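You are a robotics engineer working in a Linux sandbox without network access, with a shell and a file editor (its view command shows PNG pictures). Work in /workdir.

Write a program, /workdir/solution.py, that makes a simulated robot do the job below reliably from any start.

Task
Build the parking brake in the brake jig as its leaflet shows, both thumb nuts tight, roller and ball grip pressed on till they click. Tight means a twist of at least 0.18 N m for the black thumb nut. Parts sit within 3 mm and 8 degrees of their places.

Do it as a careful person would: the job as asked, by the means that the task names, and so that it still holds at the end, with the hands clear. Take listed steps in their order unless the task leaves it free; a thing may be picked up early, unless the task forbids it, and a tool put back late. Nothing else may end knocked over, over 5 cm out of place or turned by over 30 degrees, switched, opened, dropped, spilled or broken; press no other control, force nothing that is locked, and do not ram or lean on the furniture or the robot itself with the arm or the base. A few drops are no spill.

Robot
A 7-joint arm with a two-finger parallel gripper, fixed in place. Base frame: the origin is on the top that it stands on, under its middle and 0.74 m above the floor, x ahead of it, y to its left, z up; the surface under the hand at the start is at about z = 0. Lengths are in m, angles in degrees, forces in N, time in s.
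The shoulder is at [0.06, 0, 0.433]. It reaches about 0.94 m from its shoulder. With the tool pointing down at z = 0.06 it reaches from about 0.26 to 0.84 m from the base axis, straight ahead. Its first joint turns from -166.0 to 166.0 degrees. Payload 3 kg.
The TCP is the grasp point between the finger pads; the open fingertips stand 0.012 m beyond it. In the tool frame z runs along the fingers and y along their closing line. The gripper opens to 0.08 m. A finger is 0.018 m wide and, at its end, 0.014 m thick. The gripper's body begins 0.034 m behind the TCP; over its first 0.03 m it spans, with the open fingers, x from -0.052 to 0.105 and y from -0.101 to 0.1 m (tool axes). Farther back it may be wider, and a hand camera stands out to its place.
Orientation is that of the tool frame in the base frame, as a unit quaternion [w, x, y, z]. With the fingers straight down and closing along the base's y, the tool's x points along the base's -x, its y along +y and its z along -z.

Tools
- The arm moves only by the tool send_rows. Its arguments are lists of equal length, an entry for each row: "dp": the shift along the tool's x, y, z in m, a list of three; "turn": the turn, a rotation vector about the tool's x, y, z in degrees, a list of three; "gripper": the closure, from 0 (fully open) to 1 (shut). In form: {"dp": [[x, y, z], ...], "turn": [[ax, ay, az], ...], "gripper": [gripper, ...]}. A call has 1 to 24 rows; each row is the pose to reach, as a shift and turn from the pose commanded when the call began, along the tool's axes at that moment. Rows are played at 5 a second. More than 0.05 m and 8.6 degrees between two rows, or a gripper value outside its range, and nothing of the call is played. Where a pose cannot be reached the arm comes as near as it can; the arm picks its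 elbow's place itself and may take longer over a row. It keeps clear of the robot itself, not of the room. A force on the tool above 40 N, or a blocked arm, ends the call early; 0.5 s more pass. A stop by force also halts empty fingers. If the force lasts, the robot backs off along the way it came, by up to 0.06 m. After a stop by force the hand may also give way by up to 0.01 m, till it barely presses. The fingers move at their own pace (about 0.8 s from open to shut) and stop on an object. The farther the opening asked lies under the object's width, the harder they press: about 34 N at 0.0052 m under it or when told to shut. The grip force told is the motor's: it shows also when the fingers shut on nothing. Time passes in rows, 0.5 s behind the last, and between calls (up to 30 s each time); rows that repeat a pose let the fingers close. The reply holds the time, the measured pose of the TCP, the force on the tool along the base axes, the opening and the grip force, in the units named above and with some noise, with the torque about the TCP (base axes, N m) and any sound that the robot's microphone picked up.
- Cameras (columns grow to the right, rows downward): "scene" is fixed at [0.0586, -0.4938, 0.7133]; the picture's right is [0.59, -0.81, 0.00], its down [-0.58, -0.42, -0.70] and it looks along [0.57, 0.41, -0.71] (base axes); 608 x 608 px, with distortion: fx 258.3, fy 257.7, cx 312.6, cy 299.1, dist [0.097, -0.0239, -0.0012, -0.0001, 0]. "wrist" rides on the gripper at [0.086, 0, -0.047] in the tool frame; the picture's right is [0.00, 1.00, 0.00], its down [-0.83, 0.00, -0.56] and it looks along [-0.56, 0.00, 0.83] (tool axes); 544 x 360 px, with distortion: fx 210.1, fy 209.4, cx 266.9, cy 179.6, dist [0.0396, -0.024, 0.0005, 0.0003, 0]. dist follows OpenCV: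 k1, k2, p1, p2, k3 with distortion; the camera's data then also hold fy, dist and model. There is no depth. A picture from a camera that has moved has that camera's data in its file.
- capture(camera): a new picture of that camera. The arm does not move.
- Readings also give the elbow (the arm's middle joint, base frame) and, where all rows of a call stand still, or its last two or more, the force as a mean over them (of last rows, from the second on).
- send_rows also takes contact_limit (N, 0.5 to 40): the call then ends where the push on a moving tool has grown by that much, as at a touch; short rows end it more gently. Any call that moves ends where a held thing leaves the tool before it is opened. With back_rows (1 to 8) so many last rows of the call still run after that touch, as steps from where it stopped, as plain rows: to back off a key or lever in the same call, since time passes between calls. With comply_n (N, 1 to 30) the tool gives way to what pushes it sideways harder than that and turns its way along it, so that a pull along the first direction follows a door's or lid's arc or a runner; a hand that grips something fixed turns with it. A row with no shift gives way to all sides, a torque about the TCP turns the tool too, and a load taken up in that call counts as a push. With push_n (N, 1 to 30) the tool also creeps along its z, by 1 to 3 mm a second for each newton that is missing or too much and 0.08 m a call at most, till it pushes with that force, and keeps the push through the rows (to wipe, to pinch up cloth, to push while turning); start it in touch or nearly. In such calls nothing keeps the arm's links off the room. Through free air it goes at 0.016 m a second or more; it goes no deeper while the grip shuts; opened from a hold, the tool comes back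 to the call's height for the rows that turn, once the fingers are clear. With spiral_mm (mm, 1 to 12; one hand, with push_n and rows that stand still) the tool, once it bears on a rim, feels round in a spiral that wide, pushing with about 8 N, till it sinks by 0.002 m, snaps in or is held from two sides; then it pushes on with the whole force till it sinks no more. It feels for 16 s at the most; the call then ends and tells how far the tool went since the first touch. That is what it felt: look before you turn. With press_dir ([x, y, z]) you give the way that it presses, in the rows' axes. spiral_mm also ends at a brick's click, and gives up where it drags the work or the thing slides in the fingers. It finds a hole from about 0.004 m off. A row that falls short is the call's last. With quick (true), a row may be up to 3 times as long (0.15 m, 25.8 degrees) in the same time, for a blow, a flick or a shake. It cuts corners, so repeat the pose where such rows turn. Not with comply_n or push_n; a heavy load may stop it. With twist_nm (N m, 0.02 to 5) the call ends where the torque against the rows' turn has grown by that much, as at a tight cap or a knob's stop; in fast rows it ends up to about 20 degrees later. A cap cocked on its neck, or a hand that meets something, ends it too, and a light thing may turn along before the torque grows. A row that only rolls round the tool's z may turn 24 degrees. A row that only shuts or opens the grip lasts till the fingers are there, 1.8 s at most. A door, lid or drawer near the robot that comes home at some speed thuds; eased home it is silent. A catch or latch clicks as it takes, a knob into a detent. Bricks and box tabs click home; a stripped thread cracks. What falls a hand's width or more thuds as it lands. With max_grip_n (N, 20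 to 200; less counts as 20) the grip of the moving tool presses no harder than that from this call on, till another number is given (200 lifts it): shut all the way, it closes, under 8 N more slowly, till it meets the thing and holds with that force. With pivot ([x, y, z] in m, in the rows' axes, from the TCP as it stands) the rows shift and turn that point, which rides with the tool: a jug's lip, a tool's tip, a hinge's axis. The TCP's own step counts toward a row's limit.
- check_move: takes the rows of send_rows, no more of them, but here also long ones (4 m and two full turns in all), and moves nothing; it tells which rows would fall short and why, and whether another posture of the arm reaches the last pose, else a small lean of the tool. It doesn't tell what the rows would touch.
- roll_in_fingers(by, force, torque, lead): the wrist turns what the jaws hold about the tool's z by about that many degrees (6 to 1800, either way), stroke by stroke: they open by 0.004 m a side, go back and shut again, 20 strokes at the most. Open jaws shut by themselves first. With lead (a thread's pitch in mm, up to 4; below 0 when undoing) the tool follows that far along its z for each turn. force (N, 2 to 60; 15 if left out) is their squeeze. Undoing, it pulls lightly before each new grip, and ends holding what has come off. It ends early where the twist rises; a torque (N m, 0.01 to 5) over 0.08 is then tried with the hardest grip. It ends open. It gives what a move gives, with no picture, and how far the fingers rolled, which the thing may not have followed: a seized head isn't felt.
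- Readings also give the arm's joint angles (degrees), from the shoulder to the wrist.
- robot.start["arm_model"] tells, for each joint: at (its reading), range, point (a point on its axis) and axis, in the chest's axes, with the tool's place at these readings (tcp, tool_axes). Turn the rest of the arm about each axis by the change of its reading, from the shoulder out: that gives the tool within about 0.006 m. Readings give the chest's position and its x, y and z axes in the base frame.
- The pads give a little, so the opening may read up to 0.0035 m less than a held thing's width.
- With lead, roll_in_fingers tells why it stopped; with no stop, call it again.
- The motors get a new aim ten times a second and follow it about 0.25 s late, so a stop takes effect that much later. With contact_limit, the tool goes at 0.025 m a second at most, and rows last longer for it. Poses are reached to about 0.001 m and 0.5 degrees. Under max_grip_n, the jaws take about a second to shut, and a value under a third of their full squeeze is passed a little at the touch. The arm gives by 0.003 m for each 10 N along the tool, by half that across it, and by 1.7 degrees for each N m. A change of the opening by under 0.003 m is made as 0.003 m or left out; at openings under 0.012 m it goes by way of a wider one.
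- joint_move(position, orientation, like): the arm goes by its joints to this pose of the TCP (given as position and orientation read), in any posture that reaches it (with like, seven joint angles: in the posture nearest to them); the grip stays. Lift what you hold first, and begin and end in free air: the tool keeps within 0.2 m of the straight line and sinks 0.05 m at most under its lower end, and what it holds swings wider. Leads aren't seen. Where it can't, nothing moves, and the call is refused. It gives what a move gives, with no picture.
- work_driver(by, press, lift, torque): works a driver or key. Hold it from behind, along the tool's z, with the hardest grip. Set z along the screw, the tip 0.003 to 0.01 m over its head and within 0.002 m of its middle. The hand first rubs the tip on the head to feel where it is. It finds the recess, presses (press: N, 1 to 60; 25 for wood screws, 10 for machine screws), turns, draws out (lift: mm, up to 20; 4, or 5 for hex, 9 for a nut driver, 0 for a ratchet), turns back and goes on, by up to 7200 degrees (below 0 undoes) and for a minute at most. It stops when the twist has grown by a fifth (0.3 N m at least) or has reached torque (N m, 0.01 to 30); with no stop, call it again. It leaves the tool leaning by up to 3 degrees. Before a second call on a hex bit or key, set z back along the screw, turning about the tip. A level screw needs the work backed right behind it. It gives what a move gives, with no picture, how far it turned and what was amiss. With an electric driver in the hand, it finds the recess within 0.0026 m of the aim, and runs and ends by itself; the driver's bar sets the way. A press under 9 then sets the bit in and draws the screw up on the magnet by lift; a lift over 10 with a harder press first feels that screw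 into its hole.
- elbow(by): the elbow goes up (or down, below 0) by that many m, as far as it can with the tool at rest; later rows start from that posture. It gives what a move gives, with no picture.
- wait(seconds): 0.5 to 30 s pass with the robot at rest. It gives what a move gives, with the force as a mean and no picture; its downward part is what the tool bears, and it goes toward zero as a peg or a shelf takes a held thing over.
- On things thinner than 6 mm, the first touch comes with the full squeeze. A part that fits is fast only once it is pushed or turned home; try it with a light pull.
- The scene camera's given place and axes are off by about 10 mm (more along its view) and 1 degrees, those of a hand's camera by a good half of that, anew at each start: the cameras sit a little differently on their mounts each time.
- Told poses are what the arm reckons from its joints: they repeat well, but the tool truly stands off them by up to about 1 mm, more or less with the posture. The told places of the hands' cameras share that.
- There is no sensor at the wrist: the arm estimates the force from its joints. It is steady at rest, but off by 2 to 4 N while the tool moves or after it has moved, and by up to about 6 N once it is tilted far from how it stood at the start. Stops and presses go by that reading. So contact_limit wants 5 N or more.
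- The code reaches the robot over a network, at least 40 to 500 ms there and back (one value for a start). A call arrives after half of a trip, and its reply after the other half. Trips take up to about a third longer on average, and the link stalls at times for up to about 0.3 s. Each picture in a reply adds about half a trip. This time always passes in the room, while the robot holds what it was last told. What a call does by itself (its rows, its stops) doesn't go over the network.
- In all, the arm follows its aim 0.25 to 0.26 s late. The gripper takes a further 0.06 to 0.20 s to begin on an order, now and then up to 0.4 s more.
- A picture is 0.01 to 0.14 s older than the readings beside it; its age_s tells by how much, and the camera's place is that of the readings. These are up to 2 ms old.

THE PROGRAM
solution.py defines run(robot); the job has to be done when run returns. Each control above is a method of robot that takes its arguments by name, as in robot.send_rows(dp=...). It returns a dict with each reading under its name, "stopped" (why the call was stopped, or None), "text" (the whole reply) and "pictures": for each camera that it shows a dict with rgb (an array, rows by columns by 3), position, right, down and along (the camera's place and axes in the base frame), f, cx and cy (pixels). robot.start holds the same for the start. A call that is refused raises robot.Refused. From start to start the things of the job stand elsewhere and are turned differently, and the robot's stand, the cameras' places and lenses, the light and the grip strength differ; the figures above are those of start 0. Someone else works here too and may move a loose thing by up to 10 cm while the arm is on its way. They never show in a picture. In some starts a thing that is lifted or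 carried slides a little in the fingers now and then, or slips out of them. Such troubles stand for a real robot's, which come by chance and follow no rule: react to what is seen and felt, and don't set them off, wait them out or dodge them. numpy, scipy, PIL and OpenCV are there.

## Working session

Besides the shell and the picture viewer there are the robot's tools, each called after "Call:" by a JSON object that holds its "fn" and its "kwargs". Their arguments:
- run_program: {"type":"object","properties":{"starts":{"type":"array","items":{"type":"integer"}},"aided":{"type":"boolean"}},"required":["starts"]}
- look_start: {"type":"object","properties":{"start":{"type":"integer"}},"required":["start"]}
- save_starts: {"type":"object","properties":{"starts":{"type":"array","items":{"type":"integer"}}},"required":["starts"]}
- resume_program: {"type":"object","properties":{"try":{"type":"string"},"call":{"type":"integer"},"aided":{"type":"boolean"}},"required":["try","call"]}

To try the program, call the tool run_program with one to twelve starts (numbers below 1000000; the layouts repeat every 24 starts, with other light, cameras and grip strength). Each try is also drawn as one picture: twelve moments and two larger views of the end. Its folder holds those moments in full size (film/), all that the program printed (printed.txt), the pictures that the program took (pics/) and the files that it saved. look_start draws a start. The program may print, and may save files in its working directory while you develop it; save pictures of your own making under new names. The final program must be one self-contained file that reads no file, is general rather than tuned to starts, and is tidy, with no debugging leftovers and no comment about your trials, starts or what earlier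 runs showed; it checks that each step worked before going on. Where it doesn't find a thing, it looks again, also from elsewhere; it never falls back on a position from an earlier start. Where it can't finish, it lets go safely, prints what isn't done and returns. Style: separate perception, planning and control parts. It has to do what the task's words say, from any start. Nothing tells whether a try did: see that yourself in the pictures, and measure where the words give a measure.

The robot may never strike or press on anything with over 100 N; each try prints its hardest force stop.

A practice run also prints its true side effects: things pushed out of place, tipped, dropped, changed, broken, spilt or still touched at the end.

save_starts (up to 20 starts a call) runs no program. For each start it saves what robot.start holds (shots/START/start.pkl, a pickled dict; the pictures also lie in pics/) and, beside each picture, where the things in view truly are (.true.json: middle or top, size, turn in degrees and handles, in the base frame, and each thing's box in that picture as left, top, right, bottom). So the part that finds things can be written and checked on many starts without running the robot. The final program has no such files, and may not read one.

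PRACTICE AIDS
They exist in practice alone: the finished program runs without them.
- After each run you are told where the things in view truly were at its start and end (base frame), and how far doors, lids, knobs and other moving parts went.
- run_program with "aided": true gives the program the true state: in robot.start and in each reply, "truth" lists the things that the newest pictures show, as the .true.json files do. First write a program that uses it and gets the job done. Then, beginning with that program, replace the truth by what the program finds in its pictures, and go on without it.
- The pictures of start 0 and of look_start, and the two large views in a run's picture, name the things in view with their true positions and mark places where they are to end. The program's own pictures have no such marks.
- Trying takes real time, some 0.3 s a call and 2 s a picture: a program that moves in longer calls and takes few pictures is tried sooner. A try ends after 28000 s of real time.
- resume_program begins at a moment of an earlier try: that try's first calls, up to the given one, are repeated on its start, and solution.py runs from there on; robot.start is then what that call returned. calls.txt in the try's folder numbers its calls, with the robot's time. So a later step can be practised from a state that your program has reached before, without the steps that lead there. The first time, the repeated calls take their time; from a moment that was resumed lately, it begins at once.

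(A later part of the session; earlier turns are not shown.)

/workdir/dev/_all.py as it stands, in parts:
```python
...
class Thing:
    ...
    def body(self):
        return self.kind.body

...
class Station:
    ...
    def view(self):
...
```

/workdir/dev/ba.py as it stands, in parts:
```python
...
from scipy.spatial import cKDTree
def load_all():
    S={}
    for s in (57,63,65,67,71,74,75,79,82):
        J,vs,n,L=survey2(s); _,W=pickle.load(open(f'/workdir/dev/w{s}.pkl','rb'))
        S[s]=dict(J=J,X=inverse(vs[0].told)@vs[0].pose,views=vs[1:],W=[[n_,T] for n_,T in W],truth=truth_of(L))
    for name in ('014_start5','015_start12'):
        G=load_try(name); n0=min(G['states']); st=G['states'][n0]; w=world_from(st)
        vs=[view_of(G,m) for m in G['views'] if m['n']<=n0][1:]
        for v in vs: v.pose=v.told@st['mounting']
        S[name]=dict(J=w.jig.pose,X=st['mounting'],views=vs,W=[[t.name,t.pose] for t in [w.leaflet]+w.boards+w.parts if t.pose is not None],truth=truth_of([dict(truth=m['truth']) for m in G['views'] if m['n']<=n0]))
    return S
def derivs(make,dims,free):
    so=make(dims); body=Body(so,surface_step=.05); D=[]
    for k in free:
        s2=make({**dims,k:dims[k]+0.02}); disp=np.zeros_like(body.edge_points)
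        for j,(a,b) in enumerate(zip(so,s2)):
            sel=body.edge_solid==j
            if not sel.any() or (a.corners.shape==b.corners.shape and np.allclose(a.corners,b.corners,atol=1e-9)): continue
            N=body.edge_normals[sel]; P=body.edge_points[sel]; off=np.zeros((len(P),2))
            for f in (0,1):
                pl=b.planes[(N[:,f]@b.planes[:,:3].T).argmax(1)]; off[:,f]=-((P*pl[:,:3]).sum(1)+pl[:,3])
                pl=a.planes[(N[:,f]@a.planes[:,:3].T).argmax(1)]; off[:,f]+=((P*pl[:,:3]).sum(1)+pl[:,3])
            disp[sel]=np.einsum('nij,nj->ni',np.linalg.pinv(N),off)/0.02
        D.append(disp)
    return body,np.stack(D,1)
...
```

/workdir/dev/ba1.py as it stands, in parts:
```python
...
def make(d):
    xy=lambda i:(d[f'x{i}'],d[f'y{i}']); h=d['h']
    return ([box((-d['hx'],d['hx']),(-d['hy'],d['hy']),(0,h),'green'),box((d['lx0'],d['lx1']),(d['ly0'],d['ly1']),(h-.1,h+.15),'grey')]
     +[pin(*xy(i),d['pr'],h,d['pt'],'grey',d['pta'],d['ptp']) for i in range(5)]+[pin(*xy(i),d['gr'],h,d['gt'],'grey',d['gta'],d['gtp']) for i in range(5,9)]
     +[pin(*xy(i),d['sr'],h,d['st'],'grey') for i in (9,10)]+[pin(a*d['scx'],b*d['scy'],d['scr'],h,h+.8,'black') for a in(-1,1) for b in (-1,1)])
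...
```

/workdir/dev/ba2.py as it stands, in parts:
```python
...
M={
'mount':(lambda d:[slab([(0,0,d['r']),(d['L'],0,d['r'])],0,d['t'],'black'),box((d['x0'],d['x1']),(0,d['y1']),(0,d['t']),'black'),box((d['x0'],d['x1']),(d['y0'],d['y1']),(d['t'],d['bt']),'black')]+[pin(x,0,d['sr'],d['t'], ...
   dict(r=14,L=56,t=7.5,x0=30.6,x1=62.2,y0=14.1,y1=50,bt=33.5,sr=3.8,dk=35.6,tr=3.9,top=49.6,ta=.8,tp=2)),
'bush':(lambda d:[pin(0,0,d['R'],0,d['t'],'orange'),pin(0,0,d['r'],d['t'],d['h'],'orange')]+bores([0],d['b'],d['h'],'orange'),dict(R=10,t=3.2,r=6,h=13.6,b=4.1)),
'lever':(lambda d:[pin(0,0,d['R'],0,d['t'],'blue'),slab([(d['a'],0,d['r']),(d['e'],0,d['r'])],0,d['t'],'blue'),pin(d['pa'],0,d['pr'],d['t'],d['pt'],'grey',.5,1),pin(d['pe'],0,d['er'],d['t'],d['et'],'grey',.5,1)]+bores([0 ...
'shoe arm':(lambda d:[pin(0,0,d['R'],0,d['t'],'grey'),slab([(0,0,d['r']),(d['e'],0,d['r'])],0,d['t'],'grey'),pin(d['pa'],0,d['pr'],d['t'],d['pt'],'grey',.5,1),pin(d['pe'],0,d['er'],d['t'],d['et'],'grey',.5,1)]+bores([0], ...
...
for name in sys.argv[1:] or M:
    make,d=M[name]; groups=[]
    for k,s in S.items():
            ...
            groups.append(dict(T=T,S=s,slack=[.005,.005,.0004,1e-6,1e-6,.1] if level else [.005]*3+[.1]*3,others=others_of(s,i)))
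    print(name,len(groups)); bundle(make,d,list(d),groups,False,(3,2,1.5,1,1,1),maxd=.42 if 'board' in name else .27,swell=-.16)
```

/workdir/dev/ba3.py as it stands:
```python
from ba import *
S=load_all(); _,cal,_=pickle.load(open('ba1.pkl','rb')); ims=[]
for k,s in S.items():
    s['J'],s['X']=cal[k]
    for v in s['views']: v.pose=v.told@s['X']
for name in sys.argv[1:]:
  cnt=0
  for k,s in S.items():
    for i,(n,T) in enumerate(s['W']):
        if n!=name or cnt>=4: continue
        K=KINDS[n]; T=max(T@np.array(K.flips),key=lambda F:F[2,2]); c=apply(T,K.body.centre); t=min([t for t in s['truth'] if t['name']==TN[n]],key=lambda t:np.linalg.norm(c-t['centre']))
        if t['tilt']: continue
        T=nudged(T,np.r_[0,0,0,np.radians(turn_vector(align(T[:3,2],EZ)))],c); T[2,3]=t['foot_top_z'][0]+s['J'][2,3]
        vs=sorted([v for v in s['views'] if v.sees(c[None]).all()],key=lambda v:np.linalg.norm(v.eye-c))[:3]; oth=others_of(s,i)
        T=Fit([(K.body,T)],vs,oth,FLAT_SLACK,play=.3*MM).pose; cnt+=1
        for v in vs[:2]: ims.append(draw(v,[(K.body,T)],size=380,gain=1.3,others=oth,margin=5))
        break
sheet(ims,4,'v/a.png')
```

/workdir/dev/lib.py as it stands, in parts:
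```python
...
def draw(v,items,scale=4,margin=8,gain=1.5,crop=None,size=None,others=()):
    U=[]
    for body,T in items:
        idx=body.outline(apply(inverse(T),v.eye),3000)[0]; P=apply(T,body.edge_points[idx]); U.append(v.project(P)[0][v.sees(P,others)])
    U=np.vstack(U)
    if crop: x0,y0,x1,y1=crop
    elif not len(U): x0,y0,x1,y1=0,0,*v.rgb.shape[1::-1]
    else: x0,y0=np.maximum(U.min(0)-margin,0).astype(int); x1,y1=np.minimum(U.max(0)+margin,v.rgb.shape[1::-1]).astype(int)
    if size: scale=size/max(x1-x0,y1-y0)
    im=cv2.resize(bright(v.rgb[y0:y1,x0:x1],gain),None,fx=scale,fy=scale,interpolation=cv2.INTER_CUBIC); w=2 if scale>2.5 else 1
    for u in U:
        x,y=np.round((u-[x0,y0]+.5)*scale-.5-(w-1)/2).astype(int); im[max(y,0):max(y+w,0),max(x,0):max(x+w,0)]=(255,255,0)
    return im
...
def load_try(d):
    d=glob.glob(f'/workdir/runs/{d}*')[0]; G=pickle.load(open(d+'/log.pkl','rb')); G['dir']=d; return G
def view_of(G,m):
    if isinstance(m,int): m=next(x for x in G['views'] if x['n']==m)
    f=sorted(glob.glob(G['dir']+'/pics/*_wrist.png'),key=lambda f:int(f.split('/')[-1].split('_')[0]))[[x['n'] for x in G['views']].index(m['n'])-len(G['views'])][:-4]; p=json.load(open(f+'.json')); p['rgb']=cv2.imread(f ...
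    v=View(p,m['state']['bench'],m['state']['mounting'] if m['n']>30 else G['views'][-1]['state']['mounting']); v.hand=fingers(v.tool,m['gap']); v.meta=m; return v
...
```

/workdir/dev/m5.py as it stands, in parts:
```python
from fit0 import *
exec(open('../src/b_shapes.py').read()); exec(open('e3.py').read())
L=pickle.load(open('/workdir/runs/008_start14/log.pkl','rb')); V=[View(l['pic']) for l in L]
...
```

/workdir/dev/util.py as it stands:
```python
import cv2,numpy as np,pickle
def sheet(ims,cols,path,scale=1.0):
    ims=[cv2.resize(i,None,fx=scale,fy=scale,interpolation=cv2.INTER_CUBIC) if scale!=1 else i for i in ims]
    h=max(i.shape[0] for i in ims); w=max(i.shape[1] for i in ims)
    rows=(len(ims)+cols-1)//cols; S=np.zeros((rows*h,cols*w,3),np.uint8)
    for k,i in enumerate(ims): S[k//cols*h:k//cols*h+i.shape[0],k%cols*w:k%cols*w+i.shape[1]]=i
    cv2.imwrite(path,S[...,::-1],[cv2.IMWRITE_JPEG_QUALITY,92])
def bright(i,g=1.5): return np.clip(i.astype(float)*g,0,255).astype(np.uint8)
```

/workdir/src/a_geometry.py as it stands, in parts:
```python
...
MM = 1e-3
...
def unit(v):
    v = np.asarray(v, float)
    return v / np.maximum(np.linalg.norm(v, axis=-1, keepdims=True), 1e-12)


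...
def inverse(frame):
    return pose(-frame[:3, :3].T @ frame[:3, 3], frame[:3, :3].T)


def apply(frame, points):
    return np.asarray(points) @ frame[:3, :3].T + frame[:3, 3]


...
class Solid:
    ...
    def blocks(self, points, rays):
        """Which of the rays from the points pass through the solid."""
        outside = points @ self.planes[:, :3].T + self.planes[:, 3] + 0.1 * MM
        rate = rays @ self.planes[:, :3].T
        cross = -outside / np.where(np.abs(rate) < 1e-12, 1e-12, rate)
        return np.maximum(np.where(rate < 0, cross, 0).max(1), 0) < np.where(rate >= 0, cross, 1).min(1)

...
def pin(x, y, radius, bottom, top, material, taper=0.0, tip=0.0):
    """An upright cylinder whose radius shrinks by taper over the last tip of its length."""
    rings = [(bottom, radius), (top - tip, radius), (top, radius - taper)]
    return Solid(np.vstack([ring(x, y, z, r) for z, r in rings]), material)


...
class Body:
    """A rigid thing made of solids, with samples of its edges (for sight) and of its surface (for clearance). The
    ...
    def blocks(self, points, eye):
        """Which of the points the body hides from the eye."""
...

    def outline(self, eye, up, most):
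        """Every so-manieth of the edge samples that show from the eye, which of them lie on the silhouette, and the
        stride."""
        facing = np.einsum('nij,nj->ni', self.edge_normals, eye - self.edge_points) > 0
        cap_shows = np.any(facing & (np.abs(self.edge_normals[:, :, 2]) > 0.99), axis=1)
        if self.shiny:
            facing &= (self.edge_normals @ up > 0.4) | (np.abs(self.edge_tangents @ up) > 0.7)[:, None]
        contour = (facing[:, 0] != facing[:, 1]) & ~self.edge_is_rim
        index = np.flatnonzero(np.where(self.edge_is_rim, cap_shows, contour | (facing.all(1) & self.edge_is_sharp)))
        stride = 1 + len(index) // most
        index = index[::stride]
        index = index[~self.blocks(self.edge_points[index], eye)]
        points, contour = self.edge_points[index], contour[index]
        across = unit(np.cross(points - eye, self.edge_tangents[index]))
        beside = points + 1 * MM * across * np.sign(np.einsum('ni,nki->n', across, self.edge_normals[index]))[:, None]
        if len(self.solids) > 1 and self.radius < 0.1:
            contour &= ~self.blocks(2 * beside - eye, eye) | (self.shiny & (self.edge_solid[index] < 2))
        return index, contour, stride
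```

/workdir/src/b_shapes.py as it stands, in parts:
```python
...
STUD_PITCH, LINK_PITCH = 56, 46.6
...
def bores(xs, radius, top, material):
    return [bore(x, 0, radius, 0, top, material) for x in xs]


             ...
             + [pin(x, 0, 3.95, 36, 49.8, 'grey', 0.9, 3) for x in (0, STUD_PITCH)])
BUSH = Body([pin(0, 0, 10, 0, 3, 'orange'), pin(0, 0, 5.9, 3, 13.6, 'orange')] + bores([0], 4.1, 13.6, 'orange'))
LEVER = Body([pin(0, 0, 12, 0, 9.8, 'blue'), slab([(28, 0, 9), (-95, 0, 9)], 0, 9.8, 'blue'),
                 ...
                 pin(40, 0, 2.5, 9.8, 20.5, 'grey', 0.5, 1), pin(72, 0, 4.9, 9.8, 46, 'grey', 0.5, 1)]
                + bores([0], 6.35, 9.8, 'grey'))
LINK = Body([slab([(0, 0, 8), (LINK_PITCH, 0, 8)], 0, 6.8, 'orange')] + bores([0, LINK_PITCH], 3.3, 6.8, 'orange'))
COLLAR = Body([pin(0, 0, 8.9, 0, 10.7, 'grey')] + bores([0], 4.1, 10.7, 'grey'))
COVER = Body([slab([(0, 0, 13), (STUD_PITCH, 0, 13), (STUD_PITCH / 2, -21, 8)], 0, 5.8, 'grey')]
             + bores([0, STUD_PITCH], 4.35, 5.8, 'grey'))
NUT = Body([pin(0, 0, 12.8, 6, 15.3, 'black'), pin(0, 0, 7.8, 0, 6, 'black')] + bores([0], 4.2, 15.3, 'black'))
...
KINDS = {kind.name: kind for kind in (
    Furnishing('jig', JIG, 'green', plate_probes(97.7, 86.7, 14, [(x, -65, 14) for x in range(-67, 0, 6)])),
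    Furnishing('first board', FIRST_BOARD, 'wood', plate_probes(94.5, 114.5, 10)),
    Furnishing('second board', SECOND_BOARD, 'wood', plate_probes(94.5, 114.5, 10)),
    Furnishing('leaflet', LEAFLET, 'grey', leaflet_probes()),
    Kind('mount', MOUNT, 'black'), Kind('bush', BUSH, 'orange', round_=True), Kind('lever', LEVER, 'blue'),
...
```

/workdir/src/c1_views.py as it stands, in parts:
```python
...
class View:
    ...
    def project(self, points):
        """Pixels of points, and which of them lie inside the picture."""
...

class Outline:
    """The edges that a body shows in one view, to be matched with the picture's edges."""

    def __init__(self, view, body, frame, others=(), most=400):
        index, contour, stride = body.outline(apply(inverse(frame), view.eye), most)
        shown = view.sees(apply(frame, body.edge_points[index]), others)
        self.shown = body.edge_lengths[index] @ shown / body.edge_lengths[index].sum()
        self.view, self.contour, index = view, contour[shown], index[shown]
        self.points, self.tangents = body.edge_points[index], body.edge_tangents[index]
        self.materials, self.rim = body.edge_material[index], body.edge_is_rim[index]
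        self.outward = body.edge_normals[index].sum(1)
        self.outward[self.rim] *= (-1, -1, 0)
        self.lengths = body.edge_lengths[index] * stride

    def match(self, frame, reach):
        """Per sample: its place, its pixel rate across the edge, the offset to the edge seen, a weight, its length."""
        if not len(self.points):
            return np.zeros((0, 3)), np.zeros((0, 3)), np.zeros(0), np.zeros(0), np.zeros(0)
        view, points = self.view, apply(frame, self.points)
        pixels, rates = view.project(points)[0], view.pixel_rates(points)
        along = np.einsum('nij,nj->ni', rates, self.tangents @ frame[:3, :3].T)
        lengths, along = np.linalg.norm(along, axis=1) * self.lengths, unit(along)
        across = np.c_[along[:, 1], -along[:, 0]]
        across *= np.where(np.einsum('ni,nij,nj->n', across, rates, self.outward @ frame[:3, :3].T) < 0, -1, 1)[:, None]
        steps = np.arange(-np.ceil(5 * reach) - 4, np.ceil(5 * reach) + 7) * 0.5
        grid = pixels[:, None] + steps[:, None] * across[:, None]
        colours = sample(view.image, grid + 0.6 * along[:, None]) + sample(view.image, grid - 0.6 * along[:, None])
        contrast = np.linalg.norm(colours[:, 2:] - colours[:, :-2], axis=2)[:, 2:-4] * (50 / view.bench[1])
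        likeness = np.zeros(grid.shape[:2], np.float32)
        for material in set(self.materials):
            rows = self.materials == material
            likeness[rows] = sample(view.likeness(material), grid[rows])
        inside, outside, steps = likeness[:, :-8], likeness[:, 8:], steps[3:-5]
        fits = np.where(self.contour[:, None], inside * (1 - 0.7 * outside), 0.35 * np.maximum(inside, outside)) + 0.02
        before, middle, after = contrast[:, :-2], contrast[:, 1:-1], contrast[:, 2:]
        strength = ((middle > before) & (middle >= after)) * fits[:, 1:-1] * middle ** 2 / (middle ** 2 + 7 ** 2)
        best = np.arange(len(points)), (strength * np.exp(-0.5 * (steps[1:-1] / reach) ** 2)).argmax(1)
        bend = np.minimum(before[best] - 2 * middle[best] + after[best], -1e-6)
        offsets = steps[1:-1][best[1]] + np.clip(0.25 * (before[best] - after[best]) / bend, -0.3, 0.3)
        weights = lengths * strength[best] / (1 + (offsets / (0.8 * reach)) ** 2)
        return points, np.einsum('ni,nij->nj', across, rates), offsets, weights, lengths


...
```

```bash
cd /workdir && python3 - <<'E'
p='src/a_geometry.py'; s=open(p).read()
a=s.index("    def outline(self, eye, up, most):")
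s=s[:a]+'''    def outline(self, eye, up, most):
        """Every so-manieth of the edge samples that show from the eye, which of them lie on the silhouette, the way
        out across them, and the stride."""
        facing = np.einsum('nij,nj->ni', self.edge_normals, eye - self.edge_points) > 0
        cap_shows = np.any(facing & (np.abs(self.edge_normals[:, :, 2]) > 0.99), axis=1)
        dull = self.shiny & facing & (self.edge_normals @ up < 0.4) & (np.abs(self.edge_tangents @ up) < 0.7)[:, None]
        facing &= ~dull
        contour = (facing[:, 0] != facing[:, 1]) & ~self.edge_is_rim
        index = np.flatnonzero(np.where(self.edge_is_rim, cap_shows, contour | (facing.all(1) & self.edge_is_sharp)))
        stride = 1 + len(index) // most
        index = index[::stride]
        index = index[~self.blocks(self.edge_points[index], eye)]
        points, contour, dull, rim = self.edge_points[index], contour[index], dull[index], self.edge_is_rim[index]
        outward = np.sum(self.edge_normals[index] * (dull | ~dull.any(1, keepdims=True))[..., None], 1)
        outward[rim] *= (-1, -1, 0)
        across = unit(np.cross(points - eye, self.edge_tangents[index]))
        beside = points + 1 * MM * across * np.sign(np.sum(across * outward, 1))[:, None]
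        if len(self.solids) > 1 and self.radius < 0.1:
            contour &= dull.any(1) | ~self.blocks(2 * beside - eye, eye)
        return index, contour, outward, stride
'''
open(p,'w').write(s)
p='src/c1_views.py'; s=open(p).read()
s=s.replace("index, contour, stride = body.outline(apply(inverse(frame), view.eye), most)","index, contour, outward, stride = body.outline(apply(inverse(frame), view.eye), frame[2, :3], most)")
s=s.replace("self.view, self.contour, index = view, contour[shown], index[shown]","self.view, self.contour, self.outward, index = view, contour[shown], outward[shown], index[shown]")
s=s.replace("""        self.outward = body.edge_normals[index].sum(1)
        self.outward[self.rim] *= (-1, -1, 0)
""","")
open(p,'w').write(s)
p='src/b_shapes.py'; s=open(p).read()
s=s.replace("+ bores([0], 6.35, 9.8, 'grey'))","+ bores([0], 6.35, 9.8, 'grey'), shiny=True)").replace("+ bores([0, STUD_PITCH], 4.35, 5.8, 'grey'))","+ bores([0, STUD_PITCH], 4.35, 5.8, 'grey'), shiny=True)")
open(p,'w').write(s)
p='dev/lib.py'; s=open(p).read()
s=s.replace("body.outline(apply(inverse(T),v.eye),3000)","body.outline(apply(inverse(T),v.eye),T[2,:3],3000)")
open(p,'w').write(s)
p='dev/ba.py'; s=open(p).read()
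s=s.replace("so=make(dims); body=Body(so,surface_step=.05); D=[]","so=make(dims); body=Body(so,surface_step=.05,shiny=SHINY[0]); D=[]").replace("def load_all","SHINY=[False]\ndef load_all")
open(p,'w').write(s)
p='dev/ba2.py'; s=open(p).read()
s=s.replace("make,d=M[name]; groups=[]","make,d=M[name]; groups=[]; SHINY[0]=KINDS[name].body.shiny")
open(p,'w').write(s)
E
cd dev; OMP_NUM_THREADS=1 python3 ba2.py 'shoe arm' cover;  OMP_NUM_THREADS=1 python3 ba3.py bush 'thumb nut'
```

```text
shoe arm 11
119 views rms 0.326 swell -0.16 pp(px) [-0.  0.] play rms [0.19 0.19 0.14 0.08 0.09 0.1 ]
    {'R': 12.07, 't': 9.63, 'e': 71.79, 'r': 9.22, 'pa': 39.94, 'pr': 2.71, 'pt': 20.67, 'pe': 71.99, 'er': 4.76, 'et': 46.12, 'b': 6.22}
cover 11
75 views rms 0.284 swell -0.16 pp(px) [0. 0.] play rms [0.2  0.22 0.31 0.1  0.08 0.08]
    {'r': 13.08, 'L': 55.8, 't': 5.46, 'ay': -17.94, 'ar': 11.04, 'b': 4.23, 'o': -0.1}
```

View /workdir/dev/v/a.png

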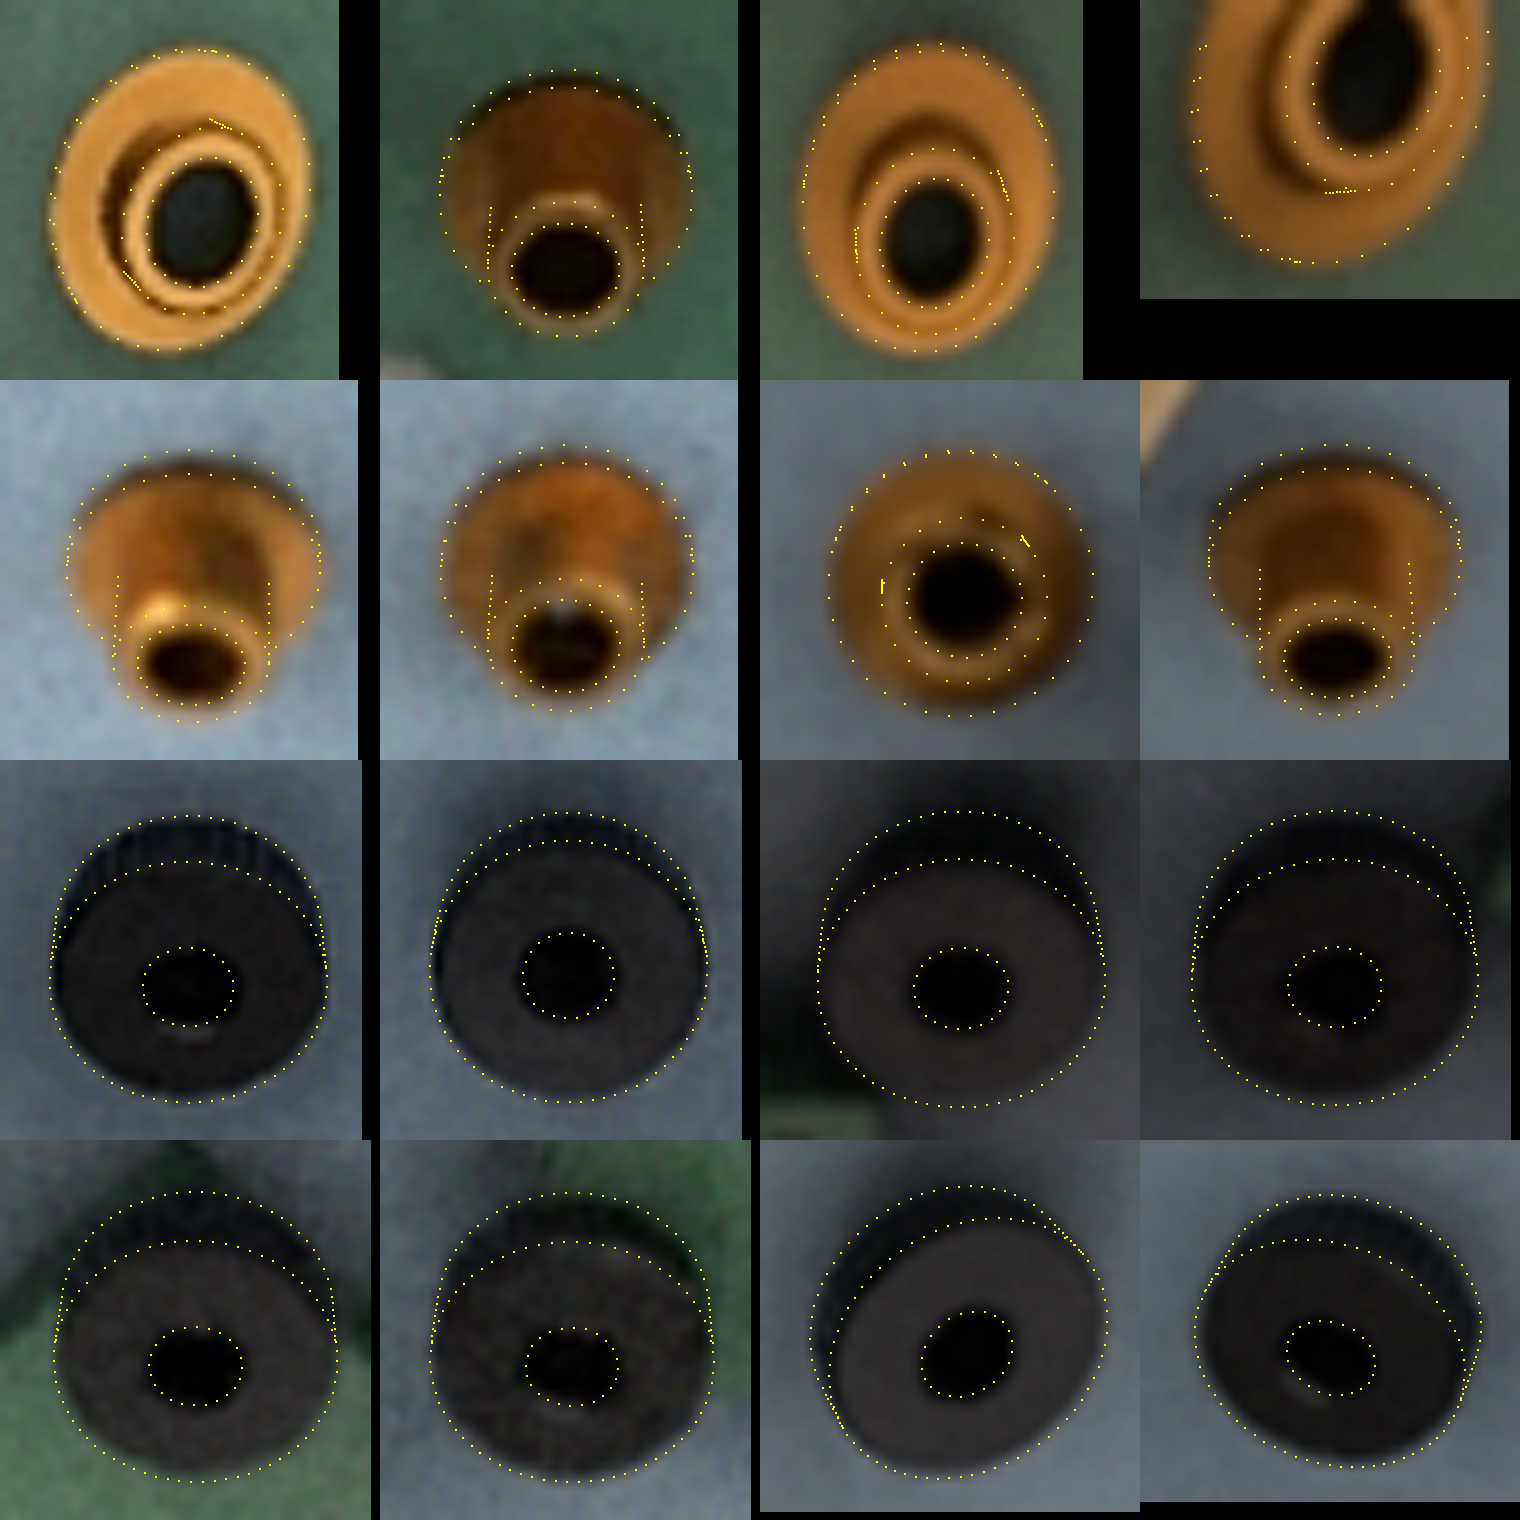

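```bash
cd /workdir && python3 - <<'E'
p='src/b_shapes.py'; s=open(p).read()
s=s.replace("BUSH = Body([pin(0, 0, 10, 0, 3, 'orange'), pin(0, 0, 5.9, 3, 13.6, 'orange')] + bores([0], 4.1, 13.6, 'orange'))","BUSH = Body([pin(0, 0, 10, 0, 3, 'orange'), pin(0, 0, 5.9, 3, 13.6, 'orange')] + bores([0], 4.1, 13.6, 'orange'),\n            shiny=True)")
s=s.replace("(STUD_PITCH / 2, -21, 8)], 0, 5.8, 'grey')]\n             + bores([0, STUD_PITCH], 4.35, 5.8, 'grey')","(STUD_PITCH / 2, -18, 11)], 0, 5.7, 'grey')]\n             + bores([0, STUD_PITCH], 4.3, 5.7, 'grey')")
open(p,'w').write(s)
p='src/c1_views.py'; s=open(p).read()
s=s.replace("""        weights = lengths * strength[best]""","""        if GAMMA:
            rise = np.linalg.norm(colours[:, 2:] ** GAMMA - colours[:, :-2] ** GAMMA, axis=2)[:, 2:-4]
            for _ in range(2):
                near = rise ** 2 * np.exp(-0.5 * ((steps - offsets[:, None]) / 1.0) ** 2) + 1e-9
                offsets = near @ steps / near.sum(1)
        weights = lengths * strength[best]""").replace("class Outline:","import os; GAMMA=float(os.environ.get('GAMMA',0))\nclass Outline:")
open(p,'w').write(s)
E
cd dev; cp ba1.pkl ba1_keep.pkl; for g in 0 1 2.2; do echo GAMMA $g; GAMMA=$g OMP_NUM_THREADS=1 python3 ba1.py > o1.txt; head -2 o1.txt | cut -c1-330; sed 's/,swell=-.16//' ba2.py > ba2b.py; GAMMA=$g OMP_NUM_THREADS=1 python3 ba2b.py bush collar link 'thumb nut' 'shoe arm'; done
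```

```text
GAMMA 0
320 views rms 0.352 swell -0.16 pp(px) [0. 0.] play rms [0.21 0.21 0.33 0.35 0.33 0.32]
    {'hx': 97.72, 'hy': 86.69, 'lx0': -70.35, 'lx1': 0.26, 'ly0': -71.29, 'ly1': -58.47, 'pr': 4.88, 'pt': 23.15, 'pta': 1.65, 'ptp': 3.24, 'gr': 4.08, 'gt': 33.41, 'gta': 1.58, 'gtp': 3.12, 'sr': 8.13, 'st': 24.99, 'scx': 88.97, 'scy': 77.97, 'scr': 5.07, 'x0': -26.34, 'y0': -1.7, 'x1': -8.02, 'y1': -14.51, 'x2': 1.99, 'y2': 24
bush 22
182 views rms 0.462 swell -0.20 pp(px) [-0. -0.] play rms [0.17 0.19 0.13 0.01 0.01 0.  ]
    {'R': 10.24, 't': 2.48, 'r': 5.94, 'h': 12.14, 'b': 3.45}
  skip 63 1 12 0
collar 21
199 views rms 0.293 swell -0.10 pp(px) [0. 0.] play rms [0.12 0.12 0.09 0.01 0.01 0.  ]
    {'R': 8.87, 'h': 10.62, 'b': 4.03}
link 11
67 views rms 0.281 swell -0.18 pp(px) [-0.  0.] play rms [0.11 0.12 0.08 0.02 0.02 0.03]
    {'r': 8.0, 'L': 46.46, 't': 6.71, 'b': 3.22, 'o': -0.12}
thumb nut 22
185 views rms 0.341 swell -0.00 pp(px) [-0. -0.] play rms [0.12 0.12 0.1  0.01 0.01 0.  ]
    {'R': 12.62, 'n': 5.95, 'h': 15.03, 'r': 7.46, 'b': 4.37}
shoe arm 11
119 views rms 0.331 swell 0.08 pp(px) [-0.  0.] play rms [0.2  0.18 0.12 0.07 0.08 0.1 ]
    {'R': 11.83, 't': 9.28, 'e': 71.74, 'r': 8.98, 'pa': 39.93, 'pr': 2.54, 'pt': 20.27, 'pe': 71.98, 'er': 4.49, 'et': 45.75, 'b': 6.49}
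GAMMA 1
320 views rms 0.351 swell -0.19 pp(px) [0. 0.] play rms [0.2  0.2  0.32 0.34 0.35 0.31]
    {'hx': 97.73, 'hy': 86.7, 'lx0': -70.37, 'lx1': 0.28, 'ly0': -71.29, 'ly1': -58.44, 'pr': 4.81, 'pt': 23.12, 'pta': 1.53, 'ptp': 3.14, 'gr': 4.06, 'gt': 33.39, 'gta': 1.52, 'gtp': 3.11, 'sr': 8.13, 'st': 24.99, 'scx': 89.0, 'scy': 77.95, 'scr': 5.11, 'x0': -26.34, 'y0': -1.73, 'x1': -8.01, 'y1': -14.55, 'x2': 2.0, 'y2': 24.4
bush 22
182 views rms 0.503 swell -0.14 pp(px) [-0.  0.] play rms [0.17 0.18 0.13 0.01 0.01 0.  ]
    {'R': 10.27, 't': 1.9, 'r': 5.35, 'h': 12.42, 'b': 3.5}
  skip 63 1 12 0
collar 21
199 views rms 0.287 swell -0.14 pp(px) [ 0. -0.] play rms [0.12 0.11 0.09 0.01 0.01 0.  ]
    {'R': 8.87, 'h': 10.69, 'b': 4.0}
link 11
67 views rms 0.286 swell -0.31 pp(px) [-0.  0.] play rms [0.11 0.13 0.08 0.02 0.02 0.03]
    {'r': 8.08, 'L': 46.38, 't': 6.77, 'b': 3.07, 'o': -0.18}
thumb nut 22
186 views rms 0.324 swell -0.05 pp(px) [-0. -0.] play rms [0.11 0.11 0.09 0.01 0.01 0.  ]
    {'R': 12.69, 'n': 5.92, 'h': 15.03, 'r': 7.63, 'b': 4.3}
shoe arm 11
119 views rms 0.327 swell 0.04 pp(px) [-0.  0.] play rms [0.2  0.18 0.13 0.07 0.09 0.11]
    {'R': 11.87, 't': 9.41, 'e': 71.69, 'r': 9.02, 'pa': 39.94, 'pr': 2.55, 'pt': 20.37, 'pe': 71.94, 'er': 4.53, 'et': 45.87, 'b': 6.44}
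GAMMA 2.2
320 views rms 0.371 swell -0.06 pp(px) [ 0. -0.] play rms [0.24 0.22 0.33 0.34 0.35 0.33]
    {'hx': 97.62, 'hy': 86.59, 'lx0': -70.01, 'lx1': -0.02, 'ly0': -70.88, 'ly1': -58.71, 'pr': 4.34, 'pt': 22.96, 'pta': 1.35, 'ptp': 3.04, 'gr': 3.72, 'gt': 33.24, 'gta': 1.44, 'gtp': 3.21, 'sr': 7.76, 'st': 24.92, 'scx': 89.0, 'scy': 77.93, 'scr': 5.22, 'x0': -26.32, 'y0': -1.75, 'x1': -7.98, 'y1': -14.55, 'x2': 2.0, 'y2': 24
bush 22
181 views rms 0.487 swell -0.23 pp(px) [-0.  0.] play rms [0.17 0.16 0.1  0.01 0.01 0.  ]
    {'R': 10.18, 't': 2.99, 'r': 5.55, 'h': 13.12, 'b': 3.85}
  skip 63 1 12 0
collar 21
200 views rms 0.283 swell -0.24 pp(px) [0. 0.] play rms [0.12 0.12 0.09 0.01 0.01 0.  ]
    {'R': 8.78, 'h': 10.81, 'b': 4.22}
link 11
67 views rms 0.336 swell -0.32 pp(px) [-0.  0.] play rms [0.13 0.17 0.1  0.02 0.03 0.03]
    {'r': 7.9, 'L': 46.68, 't': 7.01, 'b': 3.36, 'o': -0.01}
thumb nut 22
186 views rms 0.338 swell 0.11 pp(px) [-0.  0.] play rms [0.11 0.12 0.08 0.01 0.01 0.  ]
    {'R': 12.77, 'n': 5.76, 'h': 15.31, 'r': 7.92, 'b': 4.93}
shoe arm 11
119 views rms 0.335 swell -0.10 pp(px) [0. 0.] play rms [0.2  0.17 0.14 0.07 0.09 0.1 ]
    {'R': 11.77, 't': 9.4, 'e': 71.78, 'r': 8.91, 'pa': 39.93, 'pr': 2.7, 'pt': 20.34, 'pe': 71.92, 'er': 4.71, 'et': 45.77, 'b': 6.65}
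```

```bash
cd /workdir && python3 - <<'E'
p='src/c1_views.py'; s=open(p).read()
a=s.index("        if GAMMA:"); b=s.index("        weights = lengths * strength[best]")
s=s[:a]+s[b:]; s=s.replace("import os; GAMMA=float(os.environ.get('GAMMA',0))\n","")
open(p,'w').write(s)
E
cd dev; cp ba1_keep.pkl ba1.pkl; cat > t27.py <<'E'
from lib import *
G=load_try('015_start12'); ims=[]
for n in (251,257,261,264,287,293,297,306,328,334,337,340):
    v=view_of(G,n); c=v.project(apply(v.tool,[(0,0,0.006)]))[0][0].astype(int)
    ims.append(cv2.resize(bright(v.rgb[c[1]-45:c[1]+45,c[0]-45:c[0]+45],1.6),None,fx=4.2,fy=4.2,interpolation=cv2.INTER_CUBIC)); cv2.putText(ims[-1],str(n),(5,20),0,.6,(255,255,255),2)
sheet(ims,4,'v/a.png')
E
python3 t27.py
```

```text
(no output)
```

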